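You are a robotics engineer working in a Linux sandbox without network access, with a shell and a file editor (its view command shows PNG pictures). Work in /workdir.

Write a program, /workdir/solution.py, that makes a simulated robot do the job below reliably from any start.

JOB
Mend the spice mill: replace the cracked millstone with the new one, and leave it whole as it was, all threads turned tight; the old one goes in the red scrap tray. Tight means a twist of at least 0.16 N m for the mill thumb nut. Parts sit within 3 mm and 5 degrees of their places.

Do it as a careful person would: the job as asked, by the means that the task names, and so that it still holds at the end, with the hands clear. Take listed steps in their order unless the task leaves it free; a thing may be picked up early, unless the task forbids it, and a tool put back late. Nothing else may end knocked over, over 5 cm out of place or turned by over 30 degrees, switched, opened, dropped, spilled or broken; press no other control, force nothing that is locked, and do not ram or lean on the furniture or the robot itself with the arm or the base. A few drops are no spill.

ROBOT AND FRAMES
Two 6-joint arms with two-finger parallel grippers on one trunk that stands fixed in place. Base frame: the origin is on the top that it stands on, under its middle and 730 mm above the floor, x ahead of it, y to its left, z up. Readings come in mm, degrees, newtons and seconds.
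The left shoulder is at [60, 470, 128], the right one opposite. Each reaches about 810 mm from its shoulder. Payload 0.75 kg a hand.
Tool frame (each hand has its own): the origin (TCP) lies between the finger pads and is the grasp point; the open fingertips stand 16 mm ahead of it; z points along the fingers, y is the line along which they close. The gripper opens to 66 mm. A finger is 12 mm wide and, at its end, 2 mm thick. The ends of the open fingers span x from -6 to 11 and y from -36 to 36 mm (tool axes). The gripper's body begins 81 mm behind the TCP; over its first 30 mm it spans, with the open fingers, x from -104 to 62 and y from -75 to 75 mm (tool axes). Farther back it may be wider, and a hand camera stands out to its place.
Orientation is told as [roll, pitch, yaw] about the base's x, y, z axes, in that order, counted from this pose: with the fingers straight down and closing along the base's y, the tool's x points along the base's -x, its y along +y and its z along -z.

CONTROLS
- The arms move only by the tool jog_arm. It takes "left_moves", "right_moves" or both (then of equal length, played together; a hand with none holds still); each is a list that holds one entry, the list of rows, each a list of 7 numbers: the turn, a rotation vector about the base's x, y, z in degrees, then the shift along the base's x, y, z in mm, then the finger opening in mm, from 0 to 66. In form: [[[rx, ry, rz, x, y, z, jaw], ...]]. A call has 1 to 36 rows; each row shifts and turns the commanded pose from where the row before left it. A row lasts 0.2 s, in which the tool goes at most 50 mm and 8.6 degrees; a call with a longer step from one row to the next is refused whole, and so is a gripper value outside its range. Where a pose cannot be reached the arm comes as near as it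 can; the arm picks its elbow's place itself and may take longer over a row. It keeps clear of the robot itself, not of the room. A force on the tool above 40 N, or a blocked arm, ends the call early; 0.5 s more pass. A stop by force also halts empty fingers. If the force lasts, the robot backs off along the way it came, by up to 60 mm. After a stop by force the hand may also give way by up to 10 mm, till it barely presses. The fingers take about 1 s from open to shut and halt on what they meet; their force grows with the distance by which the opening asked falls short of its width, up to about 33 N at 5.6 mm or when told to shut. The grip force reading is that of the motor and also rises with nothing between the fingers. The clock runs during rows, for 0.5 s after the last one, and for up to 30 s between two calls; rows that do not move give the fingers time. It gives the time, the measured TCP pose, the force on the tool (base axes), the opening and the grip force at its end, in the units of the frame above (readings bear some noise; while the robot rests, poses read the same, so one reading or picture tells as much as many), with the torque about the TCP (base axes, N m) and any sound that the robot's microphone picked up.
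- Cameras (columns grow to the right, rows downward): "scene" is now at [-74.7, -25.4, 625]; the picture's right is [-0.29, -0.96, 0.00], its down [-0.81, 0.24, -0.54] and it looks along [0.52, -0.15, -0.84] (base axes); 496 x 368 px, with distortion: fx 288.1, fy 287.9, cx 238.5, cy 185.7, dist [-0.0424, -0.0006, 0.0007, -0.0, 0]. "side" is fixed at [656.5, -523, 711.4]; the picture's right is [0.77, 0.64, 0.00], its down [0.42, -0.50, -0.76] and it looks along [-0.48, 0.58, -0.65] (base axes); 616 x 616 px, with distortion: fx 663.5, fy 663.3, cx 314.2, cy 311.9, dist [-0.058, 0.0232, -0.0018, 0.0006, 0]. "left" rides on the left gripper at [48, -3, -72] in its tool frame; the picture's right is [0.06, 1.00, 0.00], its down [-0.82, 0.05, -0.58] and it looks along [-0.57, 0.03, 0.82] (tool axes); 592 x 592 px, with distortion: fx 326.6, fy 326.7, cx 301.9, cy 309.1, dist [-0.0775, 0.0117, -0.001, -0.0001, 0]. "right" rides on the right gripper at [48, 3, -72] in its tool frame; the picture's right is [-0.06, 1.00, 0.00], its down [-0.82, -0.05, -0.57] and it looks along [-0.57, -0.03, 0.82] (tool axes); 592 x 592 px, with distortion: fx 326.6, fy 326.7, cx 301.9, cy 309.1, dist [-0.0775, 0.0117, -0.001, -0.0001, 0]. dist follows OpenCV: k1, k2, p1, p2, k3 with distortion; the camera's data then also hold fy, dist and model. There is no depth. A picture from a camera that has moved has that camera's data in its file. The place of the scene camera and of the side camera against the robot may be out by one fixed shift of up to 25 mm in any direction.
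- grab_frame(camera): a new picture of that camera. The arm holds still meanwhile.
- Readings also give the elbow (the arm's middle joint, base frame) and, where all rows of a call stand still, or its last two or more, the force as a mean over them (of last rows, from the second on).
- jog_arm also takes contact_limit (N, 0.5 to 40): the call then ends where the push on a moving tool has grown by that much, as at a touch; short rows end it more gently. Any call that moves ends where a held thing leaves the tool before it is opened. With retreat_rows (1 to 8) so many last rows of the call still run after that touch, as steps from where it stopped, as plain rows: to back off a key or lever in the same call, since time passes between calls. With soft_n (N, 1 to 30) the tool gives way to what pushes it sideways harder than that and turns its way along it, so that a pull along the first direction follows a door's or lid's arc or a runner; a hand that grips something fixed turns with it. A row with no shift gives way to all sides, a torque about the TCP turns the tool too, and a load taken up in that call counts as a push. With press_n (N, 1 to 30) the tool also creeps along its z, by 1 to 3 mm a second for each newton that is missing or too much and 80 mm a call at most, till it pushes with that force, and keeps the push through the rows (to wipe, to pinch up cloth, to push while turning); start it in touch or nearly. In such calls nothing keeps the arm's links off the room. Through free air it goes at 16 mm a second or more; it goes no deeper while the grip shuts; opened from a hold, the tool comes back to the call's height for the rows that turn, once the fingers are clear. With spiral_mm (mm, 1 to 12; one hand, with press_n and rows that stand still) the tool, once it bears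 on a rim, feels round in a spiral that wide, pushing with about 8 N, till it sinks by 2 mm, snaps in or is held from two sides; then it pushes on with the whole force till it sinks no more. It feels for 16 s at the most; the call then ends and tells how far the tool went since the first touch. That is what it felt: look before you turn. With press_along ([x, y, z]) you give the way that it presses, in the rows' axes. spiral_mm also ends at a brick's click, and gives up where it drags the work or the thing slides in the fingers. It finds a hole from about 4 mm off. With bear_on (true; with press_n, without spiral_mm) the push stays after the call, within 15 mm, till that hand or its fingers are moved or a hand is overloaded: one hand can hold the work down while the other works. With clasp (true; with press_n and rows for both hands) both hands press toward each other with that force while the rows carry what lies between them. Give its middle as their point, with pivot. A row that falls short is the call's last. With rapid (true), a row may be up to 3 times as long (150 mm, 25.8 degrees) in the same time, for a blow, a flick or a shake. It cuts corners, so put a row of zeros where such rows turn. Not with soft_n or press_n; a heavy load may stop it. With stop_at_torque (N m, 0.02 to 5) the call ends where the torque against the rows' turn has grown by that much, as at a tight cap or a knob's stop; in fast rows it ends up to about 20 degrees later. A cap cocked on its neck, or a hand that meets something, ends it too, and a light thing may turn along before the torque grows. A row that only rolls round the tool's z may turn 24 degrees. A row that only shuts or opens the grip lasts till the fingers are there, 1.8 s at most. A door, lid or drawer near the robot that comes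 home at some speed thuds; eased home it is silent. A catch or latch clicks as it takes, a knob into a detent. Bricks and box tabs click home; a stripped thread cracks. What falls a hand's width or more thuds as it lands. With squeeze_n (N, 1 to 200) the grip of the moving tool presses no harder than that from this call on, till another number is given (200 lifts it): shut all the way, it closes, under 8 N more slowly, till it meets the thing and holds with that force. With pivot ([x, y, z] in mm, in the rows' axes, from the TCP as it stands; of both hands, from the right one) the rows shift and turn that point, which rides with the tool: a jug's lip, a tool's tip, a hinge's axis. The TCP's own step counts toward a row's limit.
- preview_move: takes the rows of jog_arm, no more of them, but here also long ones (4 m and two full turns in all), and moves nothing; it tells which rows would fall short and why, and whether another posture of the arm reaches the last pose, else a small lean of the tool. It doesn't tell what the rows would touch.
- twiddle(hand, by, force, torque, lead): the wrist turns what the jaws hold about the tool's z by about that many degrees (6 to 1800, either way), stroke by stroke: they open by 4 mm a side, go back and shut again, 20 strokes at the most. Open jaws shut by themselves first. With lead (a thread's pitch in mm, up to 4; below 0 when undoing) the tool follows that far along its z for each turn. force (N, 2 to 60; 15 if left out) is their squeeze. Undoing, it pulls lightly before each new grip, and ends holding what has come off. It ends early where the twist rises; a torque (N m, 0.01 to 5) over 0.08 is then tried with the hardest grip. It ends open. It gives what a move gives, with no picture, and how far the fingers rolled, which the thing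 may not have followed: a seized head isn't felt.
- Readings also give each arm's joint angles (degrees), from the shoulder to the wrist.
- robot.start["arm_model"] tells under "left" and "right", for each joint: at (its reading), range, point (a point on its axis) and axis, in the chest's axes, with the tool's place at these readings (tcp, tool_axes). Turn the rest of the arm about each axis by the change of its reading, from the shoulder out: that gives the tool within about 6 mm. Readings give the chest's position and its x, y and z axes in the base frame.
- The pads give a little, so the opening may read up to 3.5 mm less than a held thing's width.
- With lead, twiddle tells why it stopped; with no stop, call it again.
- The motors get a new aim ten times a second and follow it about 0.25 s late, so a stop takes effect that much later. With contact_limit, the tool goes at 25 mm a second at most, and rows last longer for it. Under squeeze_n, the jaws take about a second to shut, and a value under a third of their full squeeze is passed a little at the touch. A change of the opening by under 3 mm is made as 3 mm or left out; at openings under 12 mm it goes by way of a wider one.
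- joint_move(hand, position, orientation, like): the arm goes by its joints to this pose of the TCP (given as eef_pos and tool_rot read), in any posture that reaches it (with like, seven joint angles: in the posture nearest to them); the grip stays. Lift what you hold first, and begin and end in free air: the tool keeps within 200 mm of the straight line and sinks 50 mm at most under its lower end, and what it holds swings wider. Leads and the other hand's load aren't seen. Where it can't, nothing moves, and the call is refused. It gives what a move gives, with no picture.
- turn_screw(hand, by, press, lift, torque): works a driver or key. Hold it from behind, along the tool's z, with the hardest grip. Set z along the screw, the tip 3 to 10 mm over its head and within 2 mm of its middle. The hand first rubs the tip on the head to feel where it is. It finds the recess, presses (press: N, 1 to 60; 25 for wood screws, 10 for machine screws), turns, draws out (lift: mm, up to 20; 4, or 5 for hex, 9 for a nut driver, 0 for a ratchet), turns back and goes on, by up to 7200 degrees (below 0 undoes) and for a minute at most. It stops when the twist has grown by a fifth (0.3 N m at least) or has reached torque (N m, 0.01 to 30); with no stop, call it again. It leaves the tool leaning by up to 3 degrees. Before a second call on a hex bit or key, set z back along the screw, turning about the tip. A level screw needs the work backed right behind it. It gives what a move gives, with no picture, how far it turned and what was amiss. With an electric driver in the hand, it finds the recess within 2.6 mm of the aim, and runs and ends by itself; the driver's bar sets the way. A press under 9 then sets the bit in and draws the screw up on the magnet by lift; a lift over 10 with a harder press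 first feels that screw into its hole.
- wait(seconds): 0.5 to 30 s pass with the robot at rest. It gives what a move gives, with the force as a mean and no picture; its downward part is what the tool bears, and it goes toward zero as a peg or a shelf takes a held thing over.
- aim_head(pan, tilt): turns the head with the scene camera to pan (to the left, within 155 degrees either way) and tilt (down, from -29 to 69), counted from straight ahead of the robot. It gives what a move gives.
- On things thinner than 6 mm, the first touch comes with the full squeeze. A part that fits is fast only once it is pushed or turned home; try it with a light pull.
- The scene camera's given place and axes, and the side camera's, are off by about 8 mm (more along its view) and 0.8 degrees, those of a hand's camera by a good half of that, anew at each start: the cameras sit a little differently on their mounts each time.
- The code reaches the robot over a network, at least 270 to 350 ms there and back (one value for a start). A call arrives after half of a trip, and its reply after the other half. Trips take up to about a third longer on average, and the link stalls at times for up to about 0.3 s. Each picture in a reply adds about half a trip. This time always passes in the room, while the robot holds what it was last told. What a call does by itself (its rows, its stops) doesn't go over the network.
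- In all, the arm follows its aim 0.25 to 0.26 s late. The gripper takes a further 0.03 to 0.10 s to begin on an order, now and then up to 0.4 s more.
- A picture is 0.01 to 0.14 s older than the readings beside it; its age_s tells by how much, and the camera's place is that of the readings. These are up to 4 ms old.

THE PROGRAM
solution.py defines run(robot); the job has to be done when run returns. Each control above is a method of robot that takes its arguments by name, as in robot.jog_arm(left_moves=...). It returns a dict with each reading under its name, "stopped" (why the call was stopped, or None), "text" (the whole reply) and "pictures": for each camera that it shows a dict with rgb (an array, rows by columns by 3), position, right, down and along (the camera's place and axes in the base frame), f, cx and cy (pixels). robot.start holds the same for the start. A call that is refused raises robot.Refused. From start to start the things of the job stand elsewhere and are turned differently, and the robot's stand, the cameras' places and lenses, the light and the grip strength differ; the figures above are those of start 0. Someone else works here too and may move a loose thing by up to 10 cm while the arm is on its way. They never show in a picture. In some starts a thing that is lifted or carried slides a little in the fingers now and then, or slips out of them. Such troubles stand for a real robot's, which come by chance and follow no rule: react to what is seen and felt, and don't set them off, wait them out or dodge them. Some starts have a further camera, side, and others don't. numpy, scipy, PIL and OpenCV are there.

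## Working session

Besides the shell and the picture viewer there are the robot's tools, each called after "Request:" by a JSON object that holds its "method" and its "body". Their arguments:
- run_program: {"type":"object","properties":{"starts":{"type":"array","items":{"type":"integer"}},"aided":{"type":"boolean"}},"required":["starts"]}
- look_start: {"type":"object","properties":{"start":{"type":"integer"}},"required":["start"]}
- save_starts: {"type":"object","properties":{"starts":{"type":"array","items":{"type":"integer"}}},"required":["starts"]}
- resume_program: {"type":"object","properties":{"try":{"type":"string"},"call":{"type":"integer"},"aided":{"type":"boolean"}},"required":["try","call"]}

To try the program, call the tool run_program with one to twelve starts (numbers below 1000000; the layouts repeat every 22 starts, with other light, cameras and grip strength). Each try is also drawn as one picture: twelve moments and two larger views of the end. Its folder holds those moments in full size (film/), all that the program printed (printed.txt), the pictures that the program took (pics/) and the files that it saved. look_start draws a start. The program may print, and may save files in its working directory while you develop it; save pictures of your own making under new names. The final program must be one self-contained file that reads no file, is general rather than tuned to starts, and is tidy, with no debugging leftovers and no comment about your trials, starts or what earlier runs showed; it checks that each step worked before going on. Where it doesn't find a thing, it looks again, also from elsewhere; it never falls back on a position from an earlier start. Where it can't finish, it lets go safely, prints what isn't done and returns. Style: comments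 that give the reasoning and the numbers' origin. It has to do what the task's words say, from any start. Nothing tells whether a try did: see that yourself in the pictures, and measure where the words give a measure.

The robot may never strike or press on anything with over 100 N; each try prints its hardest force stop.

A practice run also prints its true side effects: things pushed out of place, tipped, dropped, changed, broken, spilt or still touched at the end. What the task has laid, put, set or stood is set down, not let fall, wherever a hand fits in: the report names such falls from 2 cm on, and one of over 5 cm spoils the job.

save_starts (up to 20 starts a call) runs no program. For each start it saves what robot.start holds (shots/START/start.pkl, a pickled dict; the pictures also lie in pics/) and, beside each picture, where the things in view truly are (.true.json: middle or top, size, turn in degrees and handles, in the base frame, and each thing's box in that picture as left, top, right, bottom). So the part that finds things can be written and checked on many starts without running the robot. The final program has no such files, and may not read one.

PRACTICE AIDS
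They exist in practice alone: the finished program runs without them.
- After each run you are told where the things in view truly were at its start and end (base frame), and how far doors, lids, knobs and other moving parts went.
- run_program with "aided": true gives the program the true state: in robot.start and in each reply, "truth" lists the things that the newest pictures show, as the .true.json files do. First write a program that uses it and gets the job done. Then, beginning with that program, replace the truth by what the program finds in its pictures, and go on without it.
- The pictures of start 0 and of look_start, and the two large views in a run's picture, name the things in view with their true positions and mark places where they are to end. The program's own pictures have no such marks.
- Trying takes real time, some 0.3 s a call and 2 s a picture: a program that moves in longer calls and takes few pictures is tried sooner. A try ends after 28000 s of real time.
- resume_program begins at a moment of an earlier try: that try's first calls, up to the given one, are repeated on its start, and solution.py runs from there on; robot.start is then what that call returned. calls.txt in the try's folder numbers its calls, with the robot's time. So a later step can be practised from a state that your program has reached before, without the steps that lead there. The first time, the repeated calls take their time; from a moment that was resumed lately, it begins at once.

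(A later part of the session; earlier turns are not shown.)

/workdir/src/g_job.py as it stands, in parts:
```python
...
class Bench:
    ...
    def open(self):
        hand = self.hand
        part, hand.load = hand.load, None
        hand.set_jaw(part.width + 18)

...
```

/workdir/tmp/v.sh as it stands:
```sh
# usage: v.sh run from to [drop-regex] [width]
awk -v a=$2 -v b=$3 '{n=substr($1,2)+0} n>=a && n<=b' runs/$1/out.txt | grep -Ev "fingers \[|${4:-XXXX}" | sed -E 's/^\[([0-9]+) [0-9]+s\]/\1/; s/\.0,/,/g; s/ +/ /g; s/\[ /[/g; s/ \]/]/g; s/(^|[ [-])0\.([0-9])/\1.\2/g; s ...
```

Request:
{"method": "run_program", "body": {"starts": [13,0,1,2,3,5,7,9,11,12,14,15], "aided": true}}

```text
start 13: the program ran to its end; ended at 1008 s after 561 calls; force stops 0; side effects: none; picture: runs/021_start13/film.png
truly, at the start (base frame, mm): spice mill base middle [362.0, -104.0, 82.0], turned 38.0 degrees; new millstone middle [87.0, -178.0, 31.0], turned -50.0 degrees; drive sleeve middle [362.0, -104.0, 118.0], turned 38.0 degrees; mill hood middle [362.0, -104.0, 68.0], turned 38.0 degrees; mill hopper middle [362.0, -104.0, 110.0], turned 38.0 degrees; mill crank middle [388.0, -83.0, 157.0], turned 38.0 degrees; mill thumb nut middle [362.0, -104.0, 161.0], turned 38.0 degrees; cracked millstone middle [362.0, -104.0, 73.0], turned 38.0 degrees; scrap top [526.0, 108.0, 4.0], turned 43.0 degrees; millstone board middle [140.0, -133.0, 5.0], turned 69.0 degrees; leaflet middle [157.0, 266.0, 133.0], turned 34.0 degrees
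truly, at the end (base frame, mm): spice mill base middle [361.0, -104.0, 82.0], turned 38.0 degrees; new millstone middle [361.0, -105.0, 73.0], turned -81.0 degrees; drive sleeve middle [194.0, -210.0, 10.0], turned 69.0 degrees; mill hood middle [-24.0, -135.0, 34.0], turned 92.0 degrees; mill hopper middle [167.0, -9.0, 18.0], turned 65.0 degrees; mill crank middle [238.0, -23.0, 19.0], turned 69.0 degrees; mill thumb nut middle [247.0, -191.0, 8.0], turned 71.0 degrees; cracked millstone middle [518.0, 87.0, 25.0], turned 37.0 degrees; scrap top [526.0, 108.0, 4.0], turned 43.0 degrees; leaflet middle [157.0, 266.0, 133.0], turned 34.0 degrees
Trouble: stopped in row 6 (right hand): the held thing left the tool; the commanded pose is now the measured one
Trouble: the drive sleeve is not in view
Trouble: the drive sleeve is not in view
Trouble: the drive sleeve is not in view
Trouble: the drive sleeve is not in view
Trouble: the drive sleeve is not in view
Traceback (most recent call last):
  File "solution.py", line 1749, in run
    try: main(LOG)
         ~~~~^^^^^
  File "solution.py", line 1752, in main
    def main(r): Job(r).run()
                 ~~~~~~~~~~^^
  File "solution.py", line 1715, in run
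    self.persist(self.refit, part)
    ~~~~~~~~~~~~^^^^^^^^^^^^^^^^^^
  File "solution.py", line 1704, in persist
    raise last
  File "solution.py", line 1699, in persist
    return step(*arguments)
  File "solution.py", line 1539, in refit
    self.take(part)
    ~~~~~~~~~^^^^^^
  File "solution.py", line 1386, in take
    self.find_on_table(part)
    ~~~~~~~~~~~~~~~~~~^^^^^^
  File "solution.py", line 1261, in find_on_table
    raise Trouble(f'the {part.name} is not in view')
<run_path>.Trouble: the drive sleeve is not in view

start 0: the program ran to its end; ended at 1302 s after 832 calls; force stops 0; side effects: none; picture: runs/021_start0/film.png
truly, at the start (base frame, mm): spice mill base middle [176.0, -84.0, 82.0], turned 109.0 degrees; new millstone middle [124.0, -318.0, 31.0], turned -166.0 degrees; drive sleeve middle [176.0, -83.0, 118.0], turned 109.0 degrees; mill hood middle [176.0, -84.0, 68.0], turned 109.0 degrees; mill hopper middle [176.0, -84.0, 110.0], turned 109.0 degrees; mill crank middle [165.0, -52.0, 157.0], turned 109.0 degrees; mill thumb nut middle [176.0, -84.0, 161.0], turned 109.0 degrees; cracked millstone middle [176.0, -84.0, 73.0], turned 109.0 degrees; scrap top [186.0, 186.0, 4.0], turned 89.0 degrees; millstone board middle [90.0, -279.0, 5.0], turned 76.0 degrees
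truly, at the end (base frame, mm): spice mill base middle [176.0, -84.0, 82.0], turned 108.0 degrees; new millstone middle [177.0, -84.0, 73.0], turned -131.0 degrees; drive sleeve middle [177.0, -85.0, 118.0], turned 109.0 degrees; mill hood middle [176.0, -84.0, 68.0], turned 107.0 degrees; mill hopper middle [176.0, -83.0, 110.0], turned 109.0 degrees; mill crank middle [166.0, -54.0, 157.0], turned 108.0 degrees; mill thumb nut middle [176.0, -84.0, 161.0], turned -73.0 degrees; cracked millstone middle [186.0, 186.0, 25.0], turned 122.0 degrees; scrap top [186.0, 186.0, 4.0], turned 89.0 degrees

start 1: the program ran to its end; ended at 1348 s after 841 calls; force stops 0; side effects: none; picture: runs/021_start1/film.png
truly, at the start (base frame, mm): spice mill base middle [148.0, 65.0, 82.0], turned -112.0 degrees; new millstone middle [178.0, 303.0, 31.0], turned -110.0 degrees; drive sleeve middle [148.0, 65.0, 118.0], turned -112.0 degrees; mill hood middle [148.0, 65.0, 68.0], turned -112.0 degrees; mill hopper middle [148.0, 65.0, 110.0], turned -112.0 degrees; mill crank middle [135.0, 34.0, 157.0], turned -112.0 degrees; mill thumb nut middle [148.0, 65.0, 161.0], turned -112.0 degrees; cracked millstone middle [148.0, 65.0, 73.0], turned -112.0 degrees; scrap top [40.0, -182.0, 4.0], turned -57.0 degrees; leaflet middle [435.0, 3.0, 133.0], turned -101.0 degrees; red scrap tray middle [40.0, -182.0, 15.0], turned -57.0 degrees; millstone board middle [109.0, 279.0, 5.0], turned -114.0 degrees
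truly, at the end (base frame, mm): spice mill base middle [148.0, 66.0, 82.0], turned -112.0 degrees; new millstone middle [148.0, 67.0, 73.0], turned -111.0 degrees; drive sleeve middle [148.0, 67.0, 118.0], turned -112.0 degrees; mill hood middle [148.0, 68.0, 68.0], turned -111.0 degrees; mill hopper middle [148.0, 67.0, 110.0], turned -122.0 degrees; mill crank middle [136.0, 36.0, 157.0], turned -113.0 degrees; mill thumb nut middle [148.0, 66.0, 161.0], turned 66.0 degrees; cracked millstone middle [37.0, -182.0, 25.0], turned -102.0 degrees; scrap top [40.0, -182.0, 4.0], turned -57.0 degrees
Trouble: the mill thumb nut has moved

start 2: the program ran to its end; ended at 1441 s after 852 calls; force stops 0; side effects: none; picture: runs/021_start2/film.png
truly, at the start (base frame, mm): spice mill base middle [151.0, 31.0, 82.0], turned 96.0 degrees; new millstone middle [29.0, -231.0, 27.0], turned 168.0 degrees; drive sleeve middle [151.0, 32.0, 118.0], turned 96.0 degrees; mill hood middle [151.0, 31.0, 68.0], turned 96.0 degrees; mill hopper middle [151.0, 31.0, 110.0], turned 96.0 degrees; mill crank middle [147.0, 65.0, 157.0], turned 97.0 degrees; mill thumb nut middle [151.0, 31.0, 161.0], turned 96.0 degrees; cracked millstone middle [151.0, 31.0, 73.0], turned 96.0 degrees; scrap top [176.0, 236.0, 4.0], turned 121.0 degrees; red scrap tray middle [176.0, 236.0, 15.0], turned 121.0 degrees; millstone board middle [129.0, -238.0, 5.0], turned 57.0 degrees
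truly, at the end (base frame, mm): spice mill base middle [151.0, 32.0, 82.0], turned 96.0 degrees; new millstone middle [151.0, 31.0, 73.0], turned 158.0 degrees; drive sleeve middle [151.0, 31.0, 118.0], turned 99.0 degrees; mill hood middle [149.0, 31.0, 68.0], turned 96.0 degrees; mill hopper middle [149.0, 31.0, 110.0], turned 96.0 degrees; mill crank middle [146.0, 64.0, 157.0], turned 97.0 degrees; mill thumb nut middle [151.0, 32.0, 161.0], turned -80.0 degrees; cracked millstone middle [175.0, 236.0, 25.0], turned 113.0 degrees; scrap top [176.0, 236.0, 4.0], turned 121.0 degrees

start 3: the program ran to its end; ended at 1551 s after 914 calls; force stops 0; side effects: none; picture: runs/021_start3/film.png
truly, at the start (base frame, mm): spice mill base middle [170.0, -5.0, 82.0], turned 70.0 degrees; new millstone middle [101.0, -271.0, 26.0], turned 33.0 degrees; drive sleeve middle [170.0, -5.0, 118.0], turned 70.0 degrees; mill hood middle [170.0, -5.0, 68.0], turned 70.0 degrees; mill hopper middle [170.0, -5.0, 110.0], turned 70.0 degrees; mill crank middle [181.0, 26.0, 157.0], turned 70.0 degrees; mill thumb nut middle [170.0, -5.0, 161.0], turned 70.0 degrees; cracked millstone middle [170.0, -5.0, 73.0], turned 70.0 degrees; scrap top [131.0, 218.0, 4.0], turned 119.0 degrees; red scrap tray middle [131.0, 218.0, 15.0], turned 119.0 degrees; millstone board middle [105.0, -170.0, 5.0], turned 90.0 degrees
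truly, at the end (base frame, mm): spice mill base middle [170.0, -7.0, 82.0], turned 69.0 degrees; new millstone middle [170.0, -7.0, 73.0], turned 135.0 degrees; drive sleeve middle [171.0, -7.0, 118.0], turned -166.0 degrees; mill hood middle [171.0, -7.0, 68.0], turned 68.0 degrees; mill hopper middle [171.0, -7.0, 110.0], turned 68.0 degrees; mill crank middle [139.0, -14.0, 157.0], turned -168.0 degrees; mill thumb nut middle [170.0, -7.0, 161.0], turned -103.0 degrees; cracked millstone middle [132.0, 221.0, 25.0], turned 73.0 degrees; scrap top [131.0, 218.0, 4.0], turned 119.0 degrees; red scrap tray middle [131.0, 218.0, 15.0], turned 119.0 degrees; millstone board middle [105.0, -170.0, 5.0], turned 90.0 degrees; leaflet middle [-226.0, 101.0, 133.0], turned 105.0 degrees
Trouble: something is in the way of the mill thumb nut
Traceback (most recent call last):
  File "solution.py", line 1749, in run
    try: main(LOG)
         ~~~~^^^^^
  File "solution.py", line 1752, in main
    def main(r): Job(r).run()
                 ~~~~~~~~~~^^
  File "solution.py", line 1717, in run
    self.check_on_mill(self.crank); self.seated(self.crank)
    ~~~~~~~~~~~~~~~~~~^^^^^^^^^^^^
  File "solution.py", line 1209, in check_on_mill
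    raise Trouble(f'the {part.name} is not in its place')
<run_path>.Trouble: the mill crank is not in its place

start 5: the program ran to its end; ended at 1230 s after 750 calls; force stops 0; side effects: none; picture: runs/021_start5/film.png
truly, at the start (base frame, mm): spice mill base middle [176.0, -47.0, 82.0], turned 97.0 degrees; new millstone middle [197.0, -257.0, 31.0], turned 36.0 degrees; drive sleeve middle [176.0, -47.0, 118.0], turned 97.0 degrees; mill hood middle [176.0, -47.0, 68.0], turned 97.0 degrees; mill hopper middle [176.0, -47.0, 110.0], turned 97.0 degrees; mill crank middle [171.0, -14.0, 157.0], turned 98.0 degrees; mill thumb nut middle [176.0, -47.0, 161.0], turned 97.0 degrees; cracked millstone middle [176.0, -47.0, 73.0], turned 97.0 degrees; scrap top [152.0, 193.0, 4.0], turned 62.0 degrees; red scrap tray middle [152.0, 193.0, 15.0], turned 62.0 degrees; millstone board middle [153.0, -234.0, 5.0], turned 88.0 degrees
truly, at the end (base frame, mm): spice mill base middle [175.0, -48.0, 82.0], turned 97.0 degrees; new millstone middle [176.0, -48.0, 73.0], turned 38.0 degrees; drive sleeve middle [255.0, -357.0, 33.0], turned 50.0 degrees; mill hood middle [-124.0, -225.0, 34.0], turned 149.0 degrees; mill hopper middle [22.0, -245.0, 18.0], turned 122.0 degrees; mill crank middle [-48.0, -183.0, 19.0], turned 108.0 degrees; mill thumb nut middle [32.0, -147.0, 8.0], turned 136.0 degrees; cracked millstone middle [154.0, 193.0, 25.0], turned 101.0 degrees; scrap top [152.0, 193.0, 4.0], turned 62.0 degrees; millstone board middle [153.0, -234.0, 5.0], turned 88.0 degrees
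Trouble: the new millstone is not in its place
Trouble: the new millstone is not in its place
Trouble: the new millstone is not in its place
Trouble: the new millstone is not in its place
Trouble: the new millstone is not in view
Trouble: the new millstone is not in view
Traceback (most recent call last):
  File "solution.py", line 1749, in run
    try: main(LOG)
         ~~~~^^^^^
  File "solution.py", line 1752, in main
    def main(r): Job(r).run()
                 ~~~~~~~~~~^^
  File "solution.py", line 1715, in run
    self.persist(self.refit, part)
    ~~~~~~~~~~~~^^^^^^^^^^^^^^^^^^
  File "solution.py", line 1704, in persist
    raise last
  File "solution.py", line 1699, in persist
    return step(*arguments)
  File "solution.py", line 1539, in refit
    self.take(part)
    ~~~~~~~~~^^^^^^
  File "solution.py", line 1386, in take
    self.find_on_table(part)
    ~~~~~~~~~~~~~~~~~~^^^^^^
  File "solution.py", line 1261, in find_on_table
    raise Trouble(f'the {part.name} is not in view')
<run_path>.Trouble: the new millstone is not in view

start 7: the program ran to its end; ended at 1406 s after 896 calls; force stops 0; side effects: none; picture: runs/021_start7/film.png
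truly, at the start (base frame, mm): spice mill base middle [190.0, -61.0, 82.0], turned 101.0 degrees; new millstone middle [15.0, -233.0, 26.0], turned -27.0 degrees; drive sleeve middle [190.0, -61.0, 118.0], turned 101.0 degrees; mill hood middle [190.0, -61.0, 68.0], turned 101.0 degrees; mill hopper middle [190.0, -61.0, 110.0], turned 101.0 degrees; mill crank middle [184.0, -28.0, 157.0], turned 101.0 degrees; mill thumb nut middle [190.0, -61.0, 161.0], turned 101.0 degrees; cracked millstone middle [190.0, -61.0, 73.0], turned 101.0 degrees; scrap top [145.0, 159.0, 4.0], turned 76.0 degrees; red scrap tray middle [145.0, 159.0, 15.0], turned 76.0 degrees; millstone board middle [109.0, -268.0, 5.0], turned 85.0 degrees
truly, at the end (base frame, mm): spice mill base middle [190.0, -61.0, 82.0], turned 101.0 degrees; new millstone middle [190.0, -61.0, 73.0], turned -77.0 degrees; drive sleeve middle [190.0, -61.0, 118.0], turned 103.0 degrees; mill hood middle [189.0, -60.0, 68.0], turned 102.0 degrees; mill hopper middle [189.0, -60.0, 110.0], turned 105.0 degrees; mill crank middle [183.0, -29.0, 157.0], turned 102.0 degrees; mill thumb nut middle [190.0, -61.0, 161.0], turned -76.0 degrees; cracked millstone middle [143.0, 160.0, 25.0], turned 102.0 degrees; scrap top [145.0, 159.0, 4.0], turned 76.0 degrees
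Trouble: the new millstone does not sit in its place

start 9: the program ran to its end; ended at 1529 s after 900 calls; force stops 0; side effects: none; picture: runs/021_start9/film.png
truly, at the start (base frame, mm): spice mill base middle [153.0, -42.0, 82.0], turned -83.0 degrees; new millstone middle [207.0, 309.0, 29.0], turned 144.0 degrees; drive sleeve middle [153.0, -42.0, 118.0], turned -83.0 degrees; mill hood middle [153.0, -42.0, 68.0], turned -83.0 degrees; mill hopper middle [153.0, -42.0, 110.0], turned -83.0 degrees; mill crank middle [157.0, -75.0, 157.0], turned -83.0 degrees; mill thumb nut middle [153.0, -42.0, 161.0], turned -83.0 degrees; cracked millstone middle [153.0, -42.0, 73.0], turned -83.0 degrees; scrap top [53.0, -223.0, 4.0], turned -93.0 degrees; red scrap tray middle [53.0, -223.0, 15.0], turned -93.0 degrees; millstone board middle [127.0, 260.0, 5.0], turned -105.0 degrees
truly, at the end (base frame, mm): spice mill base middle [153.0, -41.0, 82.0], turned -83.0 degrees; new millstone middle [153.0, -41.0, 73.0], turned 98.0 degrees; drive sleeve middle [154.0, -41.0, 118.0], turned -83.0 degrees; mill hood middle [153.0, -40.0, 68.0], turned -131.0 degrees; mill hopper middle [153.0, -40.0, 110.0], turned -88.0 degrees; mill crank middle [157.0, -73.0, 157.0], turned -84.0 degrees; mill thumb nut middle [153.0, -41.0, 161.0], turned 113.0 degrees; cracked millstone middle [54.0, -221.0, 25.0], turned -69.0 degrees; scrap top [53.0, -223.0, 4.0], turned -93.0 degrees
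Trouble: stopped in row 11 (left hand): the held thing left the tool; the commanded pose is now the measured one
Trouble: stopped in row 11 (left hand): the held thing left the tool; the commanded pose is now the measured one
Trouble: the mill hopper is not in the hand

start 11: the program ran to its end; ended at 1566 s after 966 calls; force stops 2, the hardest at 40 N; side effects: ml nut on the floor; picture: runs/021_start11/film.png
truly, at the start (base frame, mm): spice mill base middle [176.0, -13.0, 82.0], turned 102.0 degrees; new millstone middle [27.0, -199.0, 31.0], turned -59.0 degrees; drive sleeve middle [176.0, -13.0, 118.0], turned 102.0 degrees; mill hood middle [176.0, -13.0, 68.0], turned 102.0 degrees; mill hopper middle [176.0, -13.0, 110.0], turned 102.0 degrees; mill crank middle [170.0, 19.0, 157.0], turned 102.0 degrees; mill thumb nut middle [176.0, -13.0, 161.0], turned 102.0 degrees; cracked millstone middle [176.0, -13.0, 73.0], turned 102.0 degrees; scrap top [124.0, 192.0, 4.0], turned 51.0 degrees; red scrap tray middle [124.0, 192.0, 15.0], turned 51.0 degrees; millstone board middle [39.0, -246.0, 5.0], turned 67.0 degrees
truly, at the end (base frame, mm): spice mill base middle [155.0, 22.0, 82.0], turned 78.0 degrees; new millstone middle [155.0, 22.0, 73.0], turned -142.0 degrees; drive sleeve middle [155.0, 22.0, 118.0], turned 33.0 degrees; mill hood middle [155.0, 23.0, 68.0], turned 74.0 degrees; mill hopper middle [155.0, 23.0, 110.0], turned 66.0 degrees; mill crank middle [184.0, 40.0, 157.0], turned 33.0 degrees; mill thumb nut middle [1382.0, -1290.0, -709.0], turned -84.0 degrees; cracked millstone middle [125.0, 201.0, 25.0], turned 103.0 degrees; scrap top [125.0, 200.0, 4.0], turned 53.0 degrees; red scrap tray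 middle [125.0, 200.0, 15.0], turned 53.0 degrees
Trouble: the mill crank has moved
Trouble: stopped in row 1 (left hand): the force on the tool passed its limit at 40 N (the readings are from after the stop); the commanded pose is now the measured one
Trouble: stopped in row 1 (left hand): the force on the tool passed its limit at 40 N (the readings are from after the stop); the commanded pose is now the measured one
Trouble: the mill thumb nut is not in its place
Trouble: the mill thumb nut has moved
Trouble: the mill thumb nut has moved
Trouble: the mill thumb nut has moved
Traceback (most recent call last):
  File "solution.py", line 1749, in run
    try: main(LOG)
         ~~~~^^^^^
  File "solution.py", line 1752, in main
    def main(r): Job(r).run()
                 ~~~~~~~~~~^^
  File "solution.py", line 1716, in run
    self.persist(self.do_up_nut)
    ~~~~~~~~~~~~^^^^^^^^^^^^^^^^
  File "solution.py", line 1704, in persist
    raise last
  File "solution.py", line 1699, in persist
    return step(*arguments)
  File "solution.py", line 1621, in do_up_nut
    height = self.start_nut()
  File "solution.py", line 1609, in start_nut
    self.take(nut)
    ~~~~~~~~~^^^^^
  File "solution.py", line 1387, in take
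    self.pick_up(part, self.lean(part, part.at[:3, 3], *places))
    ~~~~~~~~~~~~^^^^^^^^^^^^^^^^^^^^^^^^^^^^^^^^^^^^^^^^^^^^^^^^
  File "solution.py", line 1270, in pick_up
    raise Trouble(f'the {part.name} has moved')
<run_path>.Trouble: the mill thumb nut has moved

start 12: the program ran to its end; ended at 1381 s after 865 calls; force stops 0; side effects: none; picture: runs/021_start12/film.png
truly, at the start (base frame, mm): spice mill base middle [237.0, -47.0, 82.0], turned 96.0 degrees; new millstone middle [133.0, -265.0, 31.0], turned 153.0 degrees; drive sleeve middle [237.0, -46.0, 118.0], turned 96.0 degrees; mill hood middle [237.0, -47.0, 68.0], turned 96.0 degrees; mill hopper middle [237.0, -47.0, 110.0], turned 96.0 degrees; mill crank middle [233.0, -14.0, 157.0], turned 97.0 degrees; mill thumb nut middle [237.0, -47.0, 161.0], turned 96.0 degrees; cracked millstone middle [237.0, -47.0, 73.0], turned 96.0 degrees; scrap top [190.0, 202.0, 4.0], turned 119.0 degrees; red scrap tray middle [190.0, 202.0, 15.0], turned 119.0 degrees; millstone board middle [175.0, -246.0, 5.0], turned 57.0 degrees
truly, at the end (base frame, mm): spice mill base middle [236.0, -46.0, 82.0], turned 96.0 degrees; new millstone middle [237.0, -46.0, 73.0], turned 158.0 degrees; drive sleeve middle [237.0, -46.0, 118.0], turned 97.0 degrees; mill hood middle [238.0, -45.0, 68.0], turned 97.0 degrees; mill hopper middle [238.0, -46.0, 110.0], turned 96.0 degrees; mill crank middle [233.0, -14.0, 157.0], turned 96.0 degrees; mill thumb nut middle [236.0, -46.0, 161.0], turned -117.0 degrees; cracked millstone middle [188.0, 202.0, 25.0], turned 102.0 degrees; scrap top [190.0, 202.0, 4.0], turned 119.0 degrees; millstone board middle [175.0, -246.0, 5.0],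 turned 57.0 degrees
Trouble: the mill crank has moved

start 14: the program ran to its end; ended at 1446 s after 894 calls; force stops 0; side effects: none; picture: runs/021_start14/film.png
truly, at the start (base frame, mm): spice mill base middle [133.0, 28.0, 82.0], turned -90.0 degrees; new millstone middle [226.0, 211.0, 31.0], turned 124.0 degrees; drive sleeve middle [133.0, 27.0, 118.0], turned -90.0 degrees; mill hood middle [133.0, 28.0, 68.0], turned -90.0 degrees; mill hopper middle [133.0, 28.0, 110.0], turned -90.0 degrees; mill crank middle [133.0, -6.0, 157.0], turned -89.0 degrees; mill thumb nut middle [133.0, 28.0, 161.0], turned -90.0 degrees; cracked millstone middle [133.0, 28.0, 73.0], turned -90.0 degrees; scrap top [106.0, -200.0, 4.0], turned -111.0 degrees; leaflet middle [459.0, 19.0, 133.0], turned -73.0 degrees; millstone board middle [163.0, 228.0, 5.0], turned -71.0 degrees; red scrap tray middle [106.0, -200.0, 15.0], turned -111.0 degrees
truly, at the end (base frame, mm): spice mill base middle [133.0, 27.0, 82.0], turned -90.0 degrees; new millstone middle [132.0, 27.0, 73.0], turned 92.0 degrees; drive sleeve middle [132.0, 27.0, 118.0], turned -88.0 degrees; mill hood middle [132.0, 26.0, 68.0], turned -89.0 degrees; mill hopper middle [132.0, 26.0, 110.0], turned -82.0 degrees; mill crank middle [133.0, -6.0, 157.0], turned -90.0 degrees; mill thumb nut middle [133.0, 27.0, 161.0], turned 173.0 degrees; cracked millstone middle [105.0, -200.0, 25.0], turned -86.0 degrees; scrap top [106.0, -200.0, 4.0], turned -111.0 degrees
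Trouble: the mill hopper has moved

start 15: the program ran to its end; ended at 763 s after 454 calls; force stops 0; side effects: none; picture: runs/021_start15/film.png
truly, at the start (base frame, mm): spice mill base middle [185.0, -27.0, 82.0], turned 64.0 degrees; new millstone middle [17.0, -136.0, 26.0], turned 8.0 degrees; drive sleeve middle [185.0, -27.0, 118.0], turned 64.0 degrees; mill hood middle [185.0, -27.0, 68.0], turned 64.0 degrees; mill hopper middle [185.0, -27.0, 110.0], turned 64.0 degrees; mill crank middle [199.0, 3.0, 157.0], turned 64.0 degrees; mill thumb nut middle [185.0, -27.0, 161.0], turned 64.0 degrees; cracked millstone middle [185.0, -27.0, 73.0], turned 64.0 degrees; scrap top [106.0, 187.0, 4.0], turned 107.0 degrees; red scrap tray middle [106.0, 187.0, 15.0], turned 107.0 degrees; millstone board middle [108.0, -218.0, 5.0], turned 94.0 degrees
truly, at the end (base frame, mm): spice mill base middle [185.0, -27.0, 82.0], turned 64.0 degrees; new millstone middle [-41.0, -110.0, 21.0], turned 4.0 degrees; drive sleeve middle [249.0, 203.0, 33.0], turned 86.0 degrees; mill hood middle [-54.0, 249.0, 34.0], turned 28.0 degrees; mill hopper middle [251.0, 103.0, 18.0], turned 78.0 degrees; mill crank middle [241.0, -263.0, 19.0], turned 50.0 degrees; mill thumb nut middle [225.0, -173.0, 8.0], turned 73.0 degrees; cracked millstone middle [109.0, 187.0, 25.0], turned 57.0 degrees; scrap top [106.0, 187.0, 4.0], turned 107.0 degrees; leaflet middle [-212.0, -76.0, 133.0], turned 101.0 degrees; millstone board middle [108.0, -218.0, 5.0], turned 94.0 degrees; red scrap tray middle [106.0, 187.0, 15.0], turned 107.0 degrees
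Trouble: the new millstone has moved
Trouble: the fingers have met something
Trouble: the hand is held back
Trouble: the fingers have met something
Trouble: the hand is held back
Trouble: the hand is held back
Traceback (most recent call last):
  File "solution.py", line 1749, in run
    try: main(LOG)
         ~~~~^^^^^
  File "solution.py", line 1752, in main
    def main(r): Job(r).run()
                 ~~~~~~~~~~^^
  File "solution.py", line 1715, in run
    self.persist(self.refit, part)
    ~~~~~~~~~~~~^^^^^^^^^^^^^^^^^^
  File "solution.py", line 1704, in persist
    raise last
  File "solution.py", line 1698, in persist
    self.get_clear()
    ~~~~~~~~~~~~~~^^
  File "solution.py", line 1691, in get_clear
    hand.rise(20, PAD)
    ~~~~~~~~~^^^^^^^^^
  File "solution.py", line 754, in rise
    raise Trouble('the hand is held back')
<run_path>.Trouble: the hand is held back
```

```bash
cd /workdir; grep -E "USE|TAKE|PICK|PUT|TROUBLE|SEATED|held up|wiggle|STOPP|SOUND|started" runs/021_start3/out.txt | cut -c1-160 | tail -32; n=$(grep -n "PUT ON mill thumb" runs/021_start3/out.txt | head -1 | sed -E 's/.*\[([0-9]+) .*/\1/'); sh tmp/v.sh 021_start3 $n 914 "rise|lower|again|approach| mill \[|centre" 130 | head -60
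```

```text
[559 935s]  SEATED? drive sleeve [ 0.2  0.3 -0. ] 0.06 1.56
[562 940s] PICK UP mill hood 10
[579 962s] PUT ON mill hood
[620 1015s]  held up at [ 0.3  0.8 34.3] [0.1 0.2] to seat [ 0.6  0.7 34.3 -0.1  0.2  0.3] T[170,-5,68,69,0]
[629 1025s]  SEATED? mill hood [0.3 0.  0. ] 0.27 -0.47
[630 1033s] USE left
[635 1043s] PICK UP mill hopper 10
[652 1066s] PUT ON mill hopper
[682 1118s]  held up at [ 1.2  0.3 91.8] [0.3 0.5] to seat [ 0.7 -0.1 91.8 -0.4  0.5 -0.1] T[171,-6,110,70,0]
[691 1135s]  SEATED? mill hopper [ 0.6  1.  -0. ] 0.11 -0.05
[694 1142s] PICK UP mill crank 0
[710 1164s] PUT ON mill crank
[729 1198s]  held up at [ -0.5   1.  153.3] [-0.5  0.4] to seat [ -0.1   1.1 153.3  -0.5  -0.3   0. ] T[179,25,173,72,2]
[730 1203s]  wiggle 1.5 [ 0.9  0.9  7.5 -1.1 -0.2 -0.1] [-1  1 -2] 2.97
[731 1207s]  wiggle 3 [ 0.3 -0.  13.1 -1.7 -0.4 -0.1] [ 0 -2  0] 8.58
[732 1211s]  wiggle 4.5 [ 0.7 -0.  12.  -1.7 -0.3 -0. ] [ 0 -3  1] 7.5
[733 1216s]  wiggle 6 [ 0.3 -1.7  9.1 -1.4 -0.2 -0.1] [ 1 -5  0] 4.6
[751 1239s]  held up at [ -0.7   1.5 157.6] [-0.3  0.5] to seat [ -0.1   1.5 157.6  -0.6  -0.    0.1] T[180,26,177,71,1]
[752 1244s]  wiggle 1.5 [ 0.4 -0.1 -0.7  0.   0.2 -0.5] [-2  2 -2] -4.75
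[772 1264s]  held up at [ -1.1   1.6 138.9] [-0.6  0.3] to seat [ -0.4   1.8 138.9  -0.5  -0.4  -0.3] T[179,26,158,70,1]
[782 1282s]  SEATED? mill crank [-0.2  0.9  0.1] 5.0 1.46
[785 1290s] PICK UP mill thumb nut 0
[802 1312s] PUT ON mill thumb nut
[817 1340s]  held up at [ -0.8   1.1 165.3] [2.5 0.5] to seat [ -0.3   1.3 165.3   0.4   2.5   0. ] T[170,-5,173,-112,2]
[818 1346s]  wiggle 1.5 [ 0.7 -1.3  1.2 -0.2  0.1  0. ] [-1  3 -2] -0.02
[819 1350s]  wiggle 3 [ 0.1 -3.4  0.5 -0.2  0.1 -0.1] [ 0 -2  1] -0.72
[820 1354s]  wiggle 4.5 [-0.6 -2.8 -1.2 -0.3  0.1 -0. ] [ 1 -6  7] -2.41
[827 1360s]  held up at [ -0.   -1.1 163.5] [-2.8  4.8] to seat [ -0.4  -1.1 163.5  -5.5  -0.9   0. ] T[169,-7,171,-110,5]
[828 1366s]  wiggle 1.5 [ 0.  -0.2  1.7 -1.3 -0.3  0.1] [0 1 7] -0.55
[829 1370s]  wiggle 3 [ 0.8  0.9 -1.9 -0.6 -0.2  0.2] [ 0 -1  8] -4.16
[832 1372s]  held up at [ -0.7   1.6 160.3] [0.7 1.4] to seat [ -0.1   1.8 160.3  -1.    1.2  -0.6] T[169,-6,168,-111,0]
[834 1384s]  started -0.02 [ 0  4 10] 151.77 T[170,-6,167,-72,0]
802 load nut [.2 .2 0 2.3 .1 -.1] .85 71 [-.7 .3 18.5] [-1.5 -1.9] T[248,306,23,122,0] 1
802 PUT ON nut
809 load nut [.5 .3 .2 1.2 -2.2 0] .75 71 [-1 -.2 18.3] [-.1 .2] T[166,-1,184,-110,3] 1
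817 load nut [-.5 .1 .1 .4 2.3 -.1] .87 71 [-1 .4 18.2] [.1 -2.2] T[170,-5,173,-112,2] 1
817 held up at [-.8 1.1 165.3] [2.5 .5] to seat [-.3 1.3 165.3 .4 2.5 0] T[170,-5,173,-112,2]
818 wiggle 1.5 [.7 -1.3 1.2 -.2 .1 0] [-1 3 -2] -.02
819 wiggle 3 [.1 -3.4 .5 -.2 .1 -.1] [0 -2 1] -.72
820 wiggle 4.5 [-.6 -2.8 -1.2 -.3 .1 0] [1 -6 7] -2.41
827 load nut [.1 1.2 1.3 -4.6 -.7 0] .92 73 [-2.2 .3 16.9] [-4.4 -.9] T[169,-7,171,-110,5] 1
827 held up at [0 -1.1 163.5] [-2.8 4.8] to seat [-.4 -1.1 163.5 -5.5 -.9 0] T[169,-7,171,-110,5]
828 wiggle 1.5 [0 -.2 1.7 -1.3 -.3 .1] [0 1 7] -.55
829 wiggle 3 [.8 .9 -1.9 -.6 -.2 .2] [0 -1 8] -4.16
832 load nut [-.2 .9 .8 -1.2 .9 -.2] .85 73 [-3.1 .4 16.1] [-5.7 -1.7] T[169,-6,168,-111,0] 1
832 held up at [-.7 1.6 160.3] [.7 1.4] to seat [-.1 1.8 160.3 -1 1.2 -.6] T[169,-6,168,-111,0]
834 started -.02 [0 4 10] 151.77 T[170,-6,167,-72,0]
837 part nut [161.5 -13.2 159] [.5 1.7 -.5 -1.1 1.1 .1] .86 73 T[170,-6,167,-72,0]
837 regrip [2.5 -.2 -21.2 5 -1.9 0] [-.1 1.8 159] 159.47
842 close nut [.1 -.2 -.8 .1 -.1 .5] 29.4 15.9
844 stroke 0 -.03 [0 0 -4] 165.74 T[170,-6,166,0,0]
847 part nut [161.3 -14.1 158.3] [.4 .9 -.1 -2.6 .6 .1] .78 72 T[170,-6,166,0,0]
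847 regrip [-1.3 2.6 9.2 -.6 -.1 2.1] [0 1 158.3] 158.43
850 close nut [-.5 -.6 -.3 -.3 -.1 .4] 28.5 12.0
852 stroke 1 -.04 [-2 9 0] 156.18 T[170,-6,165,58,0]
855 part nut [161.4 -13.5 156.3] [.6 1.7 -1.1 -2.4 -.2 0] .84 73 T[170,-6,165,58,0]
855 regrip [.5 -.3 -.6 -.2 0 2.4] [-.1 1.8 156.3] 157.39
856 close nut [-.9 -2.2 -.6 -.4 0 2.2] 28.5 16.1
858 stroke 2 -.05 [-3 12 1] 155.44 T[170,-6,164,120,0]
861 part nut [161.2 -13.8 155.4] [.6 1.5 -.9 -2.4 -.2 -.8] .85 73 T[170,-6,164,120,0]
861 regrip [.3 -.9 -.2 -.3 0 2.3] [0 1.6 155.4] 156.35
862 close nut [-.4 -.8 0 -.2 0 2.2] 28.5 15.7
864 stroke 3 -.04 [-3 10 0] 153.82 T[170,-6,163,-180,0]
867 part nut [160.8 -14.5 155] [.5 .9 -.3 -3 .1 -.2] .81 72 T[170,-6,163,-180,0]
867 regrip [.9 -.7 0 -.1 -.1 2.1] [.1 1 155] 155.31
869 close nut [-.5 -1 .2 -.3 .1 1.2] 28.5 16.0
871 stroke 4 -.1 [-4 12 -1] 153.4 T[170,-6,162,-121,0]
874 part nut [160.7 -14.2 153.3] [.8 1.3 -1 -2.4 -1 .2] .83 72 T[170,-6,162,-121,0]
874 regrip [.8 -1 0 -.3 0 2.3] [.2 1.5 153.3] 154.27
876 close nut [-.2 .3 .1 0 .2 1.3] 28.5 16.2
878 stroke 5 .02 [0 2 7] 151.65 T[170,-6,162,179,0]
881 part nut [160.2 -14 152.9] [.6 1.6 -1.1 -2.2 -.2 .1] .86 73 T[170,-6,162,179,0]
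881 regrip [-1 1.4 -1.3 .5 .3 2.1] [0 1.7 152.9] 154.05
883 close nut [-.3 -.3 -1.4 0 .1 1.5] 28.5 15.8
885 tighten -134.29 3.35 -.03 28.2 [-1 -2 8] T[170,-6,161,162,0]
886 tighten -117.08 4.15 -.02 28.5 [-1 0 7] T[170,-6,161,144,0]
887 tighten -98.41 3.48 -.01 28.5 [-2 2 6] T[170,-6,161,126,0]
888 tighten -79.75 2.82 -.01 28.8 [-1 2 5] T[170,-6,161,109,0]
889 tighten -60.8 1.86 -.03 28.8 [-2 6 6] T[170,-6,161,91,0]
890 tighten -41.15 .22 -.03 29.1 [-1 5 6] T[170,-6,161,73,0]
891 tighten -21.47 -1.46 -.02 29.1 [-2 5 0] T[170,-6,161,54,0]
892 tighten -1.87 -3.06 .04 29.1 [-2 5 -2] T[170,-7,161,36,0]
893 tighten 16.82 -3.75 -.02 29.1 [-2 5 -2] T[170,-7,161,17,0]
894 tighten 34.8 -3.73 -.08 29.1 [-2 7 -2] T[170,-7,161,0,0]
895 tighten 37.73 -3.66 -.07 29.1 [-2 8 -2] T[170,-7,161,-3,0]
896 tighten 40.96 -3.89 -.06 29.1 [-2 7 -3] T[170,-7,161,-7,0]
897 tighten 58.45 -3.38 -.04 28.8 [-1 4 -2] T[170,-7,161,-24,0]
898 tighten 76.45 -3.38 .04 28.5 [-1 7 -2] T[170,-7,161,-43,0]
899 tighten 93.29 -2.22 -.05 28.2 [-2 7 -3] T[170,-7,161,-60,0]
900 tighten 109.98 -.91 -.06 28.2 [-2 5 0] T[170,-6,161,-78,0]
901 tighten 126.24 .83 -.21 28.2 [-2 4 0] T[170,-6,161,-95,0]
902 tighten 129.08 .99 -.25 28.2 [-2 5 0] T[170,-6,161,-98,0]
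```

```bash
cd /workdir && sh tmp/v.sh 021_start3 716 733 "rise|approach| mill \[|centre" 130; sh tmp/v.sh 021_start3 809 837 "rise|approach| mill \[|centre| load" 130; cat tmp/raw.py
```

```text
718 load crank [-.3 -.1 .2 -.1 .8 0] .8 173 [1.9 .2 18.2] [-.5 -.8] T[179,28,189,73,0] 1
718 part sleeve [161 -12.7 86.9] [-.2 -.7 1.9 0 -.2 -.4] .77 154 T[169,-6,118,70,0]
719 lower 161.14 [-1.3 1.9 .4 0 -.1 .7] [1 -5 1] -13.33
720 lower 155.0 [-1.5 1.3 2.1 -.1 -.2 .4] [0 -6 1] -15.15
721 lower 153.5 [-.9 .8 .8 -.2 -.6 .2] [1 -6 1] -14.95
722 lower 152.0 [.8 1.8 -1.3 -.1 -.3 .4] [2 -6 0] -13.15
723 lower 150.5 [1.3 .5 .6 -.6 -.5 .4] [0 -1 -2] -10.12
724 lower 149.0 [-.1 .1 3.3 -.8 -.1 -.1] [1 -6 0] -11.27
725 again 149.0 [-.4 .6 3.6 -.7 0 -.1] [0 -3 0] -11.57
726 again 149.0 [-.4 .7 3.8 -.7 0 -.1] [1 -3 -1] -11.78
727 again 149.0 [-.4 .6 4 -.7 0 -.1] [2 -3 -1] -11.98
728 again 149.0 [-.3 .9 4.1 -.7 0 -.1] [1 -4 0] -12.09
729 load crank [0 .2 -.2 .1 -.2 0] .85 173 [1.7 .2 18.4] [-.3 -.6] T[179,25,173,72,2] 1
729 held up at [-.5 1 153.3] [-.5 .4] to seat [-.1 1.1 153.3 -.5 -.3 0] T[179,25,173,72,2]
730 wiggle 1.5 [.9 .9 7.5 -1.1 -.2 -.1] [-1 1 -2] 2.97
731 wiggle 3 [.3 0 13.1 -1.7 -.4 -.1] [0 -2 0] 8.58
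732 wiggle 4.5 [.7 0 12 -1.7 -.3 0] [0 -3 1] 7.5
733 wiggle 6 [.3 -1.7 9.1 -1.4 -.2 -.1] [1 -5 0] 4.6
810 lower 167.0 [-.2 3.7 1 .5 -.4 1.7] [1 -6 1] -11.98
811 lower 165.5 [0 2.4 1 -.3 -.2 .9] [1 -7 1] -12.15
812 lower 164.0 [.7 1.2 2.6 -.7 -.2 .5] [1 -3 -1] -8.71
813 again 164.0 [.7 1.3 4.6 -.9 -.2 .2] [0 -3 -2] -10.92
814 again 164.0 [.1 2.8 5.2 -.6 -.1 .2] [-1 4 -3] -21.61
815 again 164.0 [-.2 2.5 3.5 -.4 0 0] [-1 5 -2] -22.48
816 again 164.0 [.1 .9 .9 -.2 .1 0] [-1 6 -2] -21.52
817 held up at [-.8 1.1 165.3] [2.5 .5] to seat [-.3 1.3 165.3 .4 2.5 0] T[170,-5,173,-112,2]
818 wiggle 1.5 [.7 -1.3 1.2 -.2 .1 0] [-1 3 -2] -.02
819 wiggle 3 [.1 -3.4 .5 -.2 .1 -.1] [0 -2 1] -.72
820 wiggle 4.5 [-.6 -2.8 -1.2 -.3 .1 0] [1 -6 7] -2.41
821 lower 161.41 [0 .6 1.9 -.1 .6 -.5] [2 -7 8] -22.04
822 lower 159.91 [0 .7 3.5 -.2 0 .1] [0 -4 6] -24.74
823 again 159.91 [0 .8 3.5 -.3 -.1 .1] [0 -4 11] -26.46
824 again 159.91 [0 .8 3.5 -.4 -.1 .1] [0 -3 11] -28.18
825 again 159.91 [-.1 .8 3.5 -.6 -.2 0] [0 -1 12] -29.9
826 again 159.91 [-.2 -.3 2.2 -1 -.3 0] [0 -2 11] -30.32
827 held up at [0 -1.1 163.5] [-2.8 4.8] to seat [-.4 -1.1 163.5 -5.5 -.9 0] T[169,-7,171,-110,5]
828 wiggle 1.5 [0 -.2 1.7 -1.3 -.3 .1] [0 1 7] -.55
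829 wiggle 3 [.8 .9 -1.9 -.6 -.2 .2] [0 -1 8] -4.16
830 lower 158.08 [-.3 .4 1 0 .2 -.8] [-3 10 10] -32.77
831 lower 156.58 [-.3 .4 2.5 0 .2 -.8] [-1 4 17] -37.89
832 held up at [-.7 1.6 160.3] [.7 1.4] to seat [-.1 1.8 160.3 -1 1.2 -.6] T[169,-6,168,-111,0]
834 started -.02 [0 4 10] 151.77 T[170,-6,167,-72,0]
837 part nut [161.5 -13.2 159] [.5 1.7 -.5 -1.1 1.1 .1] .86 73 T[170,-6,167,-72,0]
837 regrip [2.5 -.2 -21.2 5 -1.9 0] [-.1 1.8 159] 159.47
import sys,pickle,numpy as np
np.set_printoptions(suppress=True,precision=1,linewidth=220)
run,a,b,side=sys.argv[1],int(sys.argv[2]),int(sys.argv[3]),sys.argv[4]; name=sys.argv[5] if len(sys.argv)>5 else None
L=pickle.load(open(f'/workdir/runs/{run}/log.pkl','rb'))
f=lambda v:' '.join(f'{x:.1f}' for x in v)
for i in range(a,b+1):
    n,k,o=L[i]
    if side+'_eef_pos' not in o: print(i,n); continue
    rows=np.array(k.get(side+'_moves',[[[0]*7]])[0]); t=[t for t in o.get('truth',[]) if name and name in t['name']]
    print(i,'cmd',f(rows[:,3:6].sum(0)),'| pos',f(o[side+'_eef_pos']),'| q',f(np.array(o[side+'_joint angles'])[[0,1,3,4,5]]),'| F',f(o[side+'_wrist_force']),'| w',o[side+'_width'],*[(f(x['centre']),x.get('tilt')) for x in t[:1]])
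```

```bash
cd /workdir && python3 tmp/raw.py 021_start3 714 733 left | cut -c1-110; echo;  python3 tmp/raw.py 021_start3 807 817 left| cut -c1-110; grep -h "state" runs/021_start3/out.txt; for r in 13 0 1 2 3 5 7 9 11 12 14 15; do echo -n "$r: "; python3 - <<E
import re,numpy as np
side=None;H={}
for l in open('runs/021_start$r/out.txt'):
    if 'USE' in l: side=l.split()[-1]
    if ' lower ' in l:
        t=l.split(); h=float(t[3])
        if 100<h<170: H.setdefault(side,[]).append(float(t[-1]))
print({k:np.percentile(v,[10,50,90]).round().tolist() for k,v in H.items()})
E
done
```

```text
714 cmd -5.4 -11.8 -31.5 | pos 179.6 5.1 242.4 | q 80.4 31.6 42.0 -12.4 111.0 | F 0.5 -2.1 1.9 | w 26.0
715 cmd -7.0 -2.4 -29.4 | pos 172.3 0.5 199.8 | q 78.3 30.3 51.8 -4.3 102.8 | F 2.1 -6.5 1.2 | w 26.0
716 cmd -0.9 -2.3 -6.6 | pos 172.9 -1.4 193.5 | q 78.4 27.9 57.0 -4.6 97.2 | F 1.0 -7.0 0.3 | w 26.0
717 cmd 0.7 -1.8 -3.7 | pos 174.1 -3.5 189.9 | q 78.4 27.4 58.4 -4.8 95.1 | F 1.2 -6.9 0.9 | w 26.0
718 grab_frame
719 cmd -0.6 -1.4 -7.7 | pos 172.6 -4.7 182.5 | q 79.0 26.9 60.6 -5.7 92.8 | F 1.0 -4.8 0.6 | w 26.0
720 cmd 0.5 -0.3 -6.3 | pos 172.4 -5.3 178.0 | q 79.0 26.9 61.5 -5.7 91.7 | F 0.2 -5.6 1.1 | w 26.0
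721 cmd 0.6 -0.3 -2.5 | pos 172.9 -5.9 175.3 | q 79.1 26.9 62.2 -6.1 90.9 | F 0.8 -6.5 0.9 | w 26.0
722 cmd 2.2 0.2 -1.8 | pos 174.7 -4.9 171.7 | q 78.8 26.8 62.9 -5.9 90.4 | F 1.9 -6.3 0.0 | w 26.0
723 cmd 0.2 -3.0 3.4 | pos 175.1 -6.0 172.1 | q 78.8 26.7 62.9 -5.9 90.0 | F -0.4 -0.8 -2.3 | w 26.0
724 cmd -1.0 1.5 -0.2 | pos 173.8 -6.3 173.1 | q 78.8 26.6 62.9 -5.5 89.9 | F 0.8 -5.9 0.2 | w 26.0
725 cmd 0.0 0.0 -0.0 | pos 173.6 -5.9 173.4 | q 78.8 26.6 62.9 -5.5 90.1 | F 0.5 -3.4 -0.2 | w 26.0
726 cmd 0.1 0.0 -0.0 | pos 173.6 -5.8 173.6 | q 78.8 26.5 63.0 -5.5 90.1 | F 0.7 -2.7 -1.2 | w 26.0
727 cmd 0.1 0.0 -0.0 | pos 173.6 -5.8 173.8 | q 78.8 26.5 63.0 -5.5 90.1 | F 1.7 -2.8 -0.7 | w 26.0
728 cmd 0.1 0.0 -0.0 | pos 173.7 -5.5 173.9 | q 78.8 26.5 63.0 -5.5 90.1 | F 1.0 -3.9 -0.1 | w 26.0
729 grab_frame
730 cmd -0.0 0.0 -0.0 | pos 174.5 -5.2 177.3 | q 78.7 26.2 62.7 -5.5 90.3 | F -0.8 0.8 -1.8 | w 26.0
731 cmd -0.0 0.0 -0.0 | pos 173.9 -5.9 182.9 | q 78.8 25.8 62.3 -5.5 90.4 | F -0.2 -1.9 -0.3 | w 26.0
732 cmd -0.0 0.0 -0.0 | pos 174.3 -5.9 181.8 | q 78.7 25.9 62.5 -5.5 90.3 | F 0.5 -3.2 1.0 | w 26.0
733 cmd -0.0 0.0 -0.0 | pos 173.9 -7.7 178.9 | q 78.8 26.5 62.0 -5.4 90.4 | F 1.3 -4.8 0.2 | w 26.0

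807 cmd -0.3 0.4 -13.1 | pos 168.4 -0.8 201.8 | q 79.6 29.3 53.2 -6.2 101.2 | F 2.0 -7.4 0.6 | w 28.2
808 cmd 2.2 -4.0 -5.2 | pos 169.9 -4.9 197.0 | q 79.8 28.8 54.9 -6.8 98.6 | F 0.7 -5.4 0.2 | w 28.2
809 grab_frame
810 cmd 3.3 -0.8 -6.4 | pos 173.1 -6.0 188.4 | q 78.6 28.0 57.8 -5.0 95.2 | F 1.0 -6.4 1.4 | w 28.2
811 cmd 0.1 -1.5 -1.8 | pos 173.3 -7.0 186.8 | q 78.5 27.5 58.8 -4.5 93.8 | F 1.2 -6.7 1.4 | w 28.2
812 cmd 0.6 -3.1 3.5 | pos 174.0 -8.1 186.9 | q 78.4 27.5 58.8 -4.5 93.5 | F 0.7 -2.8 -0.9 | w 28.2
813 cmd -0.8 1.6 -0.2 | pos 174.0 -7.9 188.9 | q 78.4 27.2 58.8 -4.5 93.5 | F 0.4 -3.0 -2.0 | w 28.2
814 cmd -0.1 -1.6 -10.1 | pos 173.5 -6.5 189.5 | q 78.4 27.2 58.8 -4.4 93.9 | F -1.1 4.5 -3.0 | w 28.2
815 cmd 0.0 -1.5 -2.6 | pos 173.2 -6.9 187.8 | q 78.4 27.4 58.7 -4.4 93.9 | F -1.2 4.6 -2.0 | w 28.2
816 cmd 0.2 -1.3 -1.7 | pos 173.5 -8.5 185.1 | q 78.4 28.0 58.3 -4.3 94.1 | F -0.7 5.8 -2.3 | w 28.2
817 grab_frame
[15 46s]  state [  0.1   0.2  -0.   -4.5  -0.2  -0.3  -1.3   1.4  -5.5   0.    0.3  -0.2 159.9 -11.  -20.8]
[241 485s]  state [  0.    0.5   0.   -3.5   0.9  -1.3  -3.8   1.1  -0.3   0.4   0.3   0.6 177.  -11.9 -20. ]
13: {'right': [5.0, 16.0, 17.0]}
0: {'right': [3.0, 4.0, 9.0]}
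1: {'left': [4.0, 5.0, 10.0]}
2: {'right': [4.0, 9.0, 20.0], 'left': [-3.0, 2.0, 15.0]}
3: {'right': [2.0, 11.0, 19.0], 'left': [-27.0, -23.0, -12.0]}
5: {'right': [4.0, 9.0, 17.0]}
7: {'right': [3.0, 6.0, 11.0]}
9: {'left': [-0.0, 10.0, 23.0], 'right': [4.0, 5.0, 6.0]}
11: {'right': [4.0, 6.0, 20.0], 'left': [-37.0, -19.0, 8.0]}
12: {'right': [3.0, 4.0, 17.0], 'left': [3.0, 18.0, 21.0]}
14: {'left': [2.0, 5.0, 15.0], 'right': [5.0, 16.0, 20.0]}
15: {}
```

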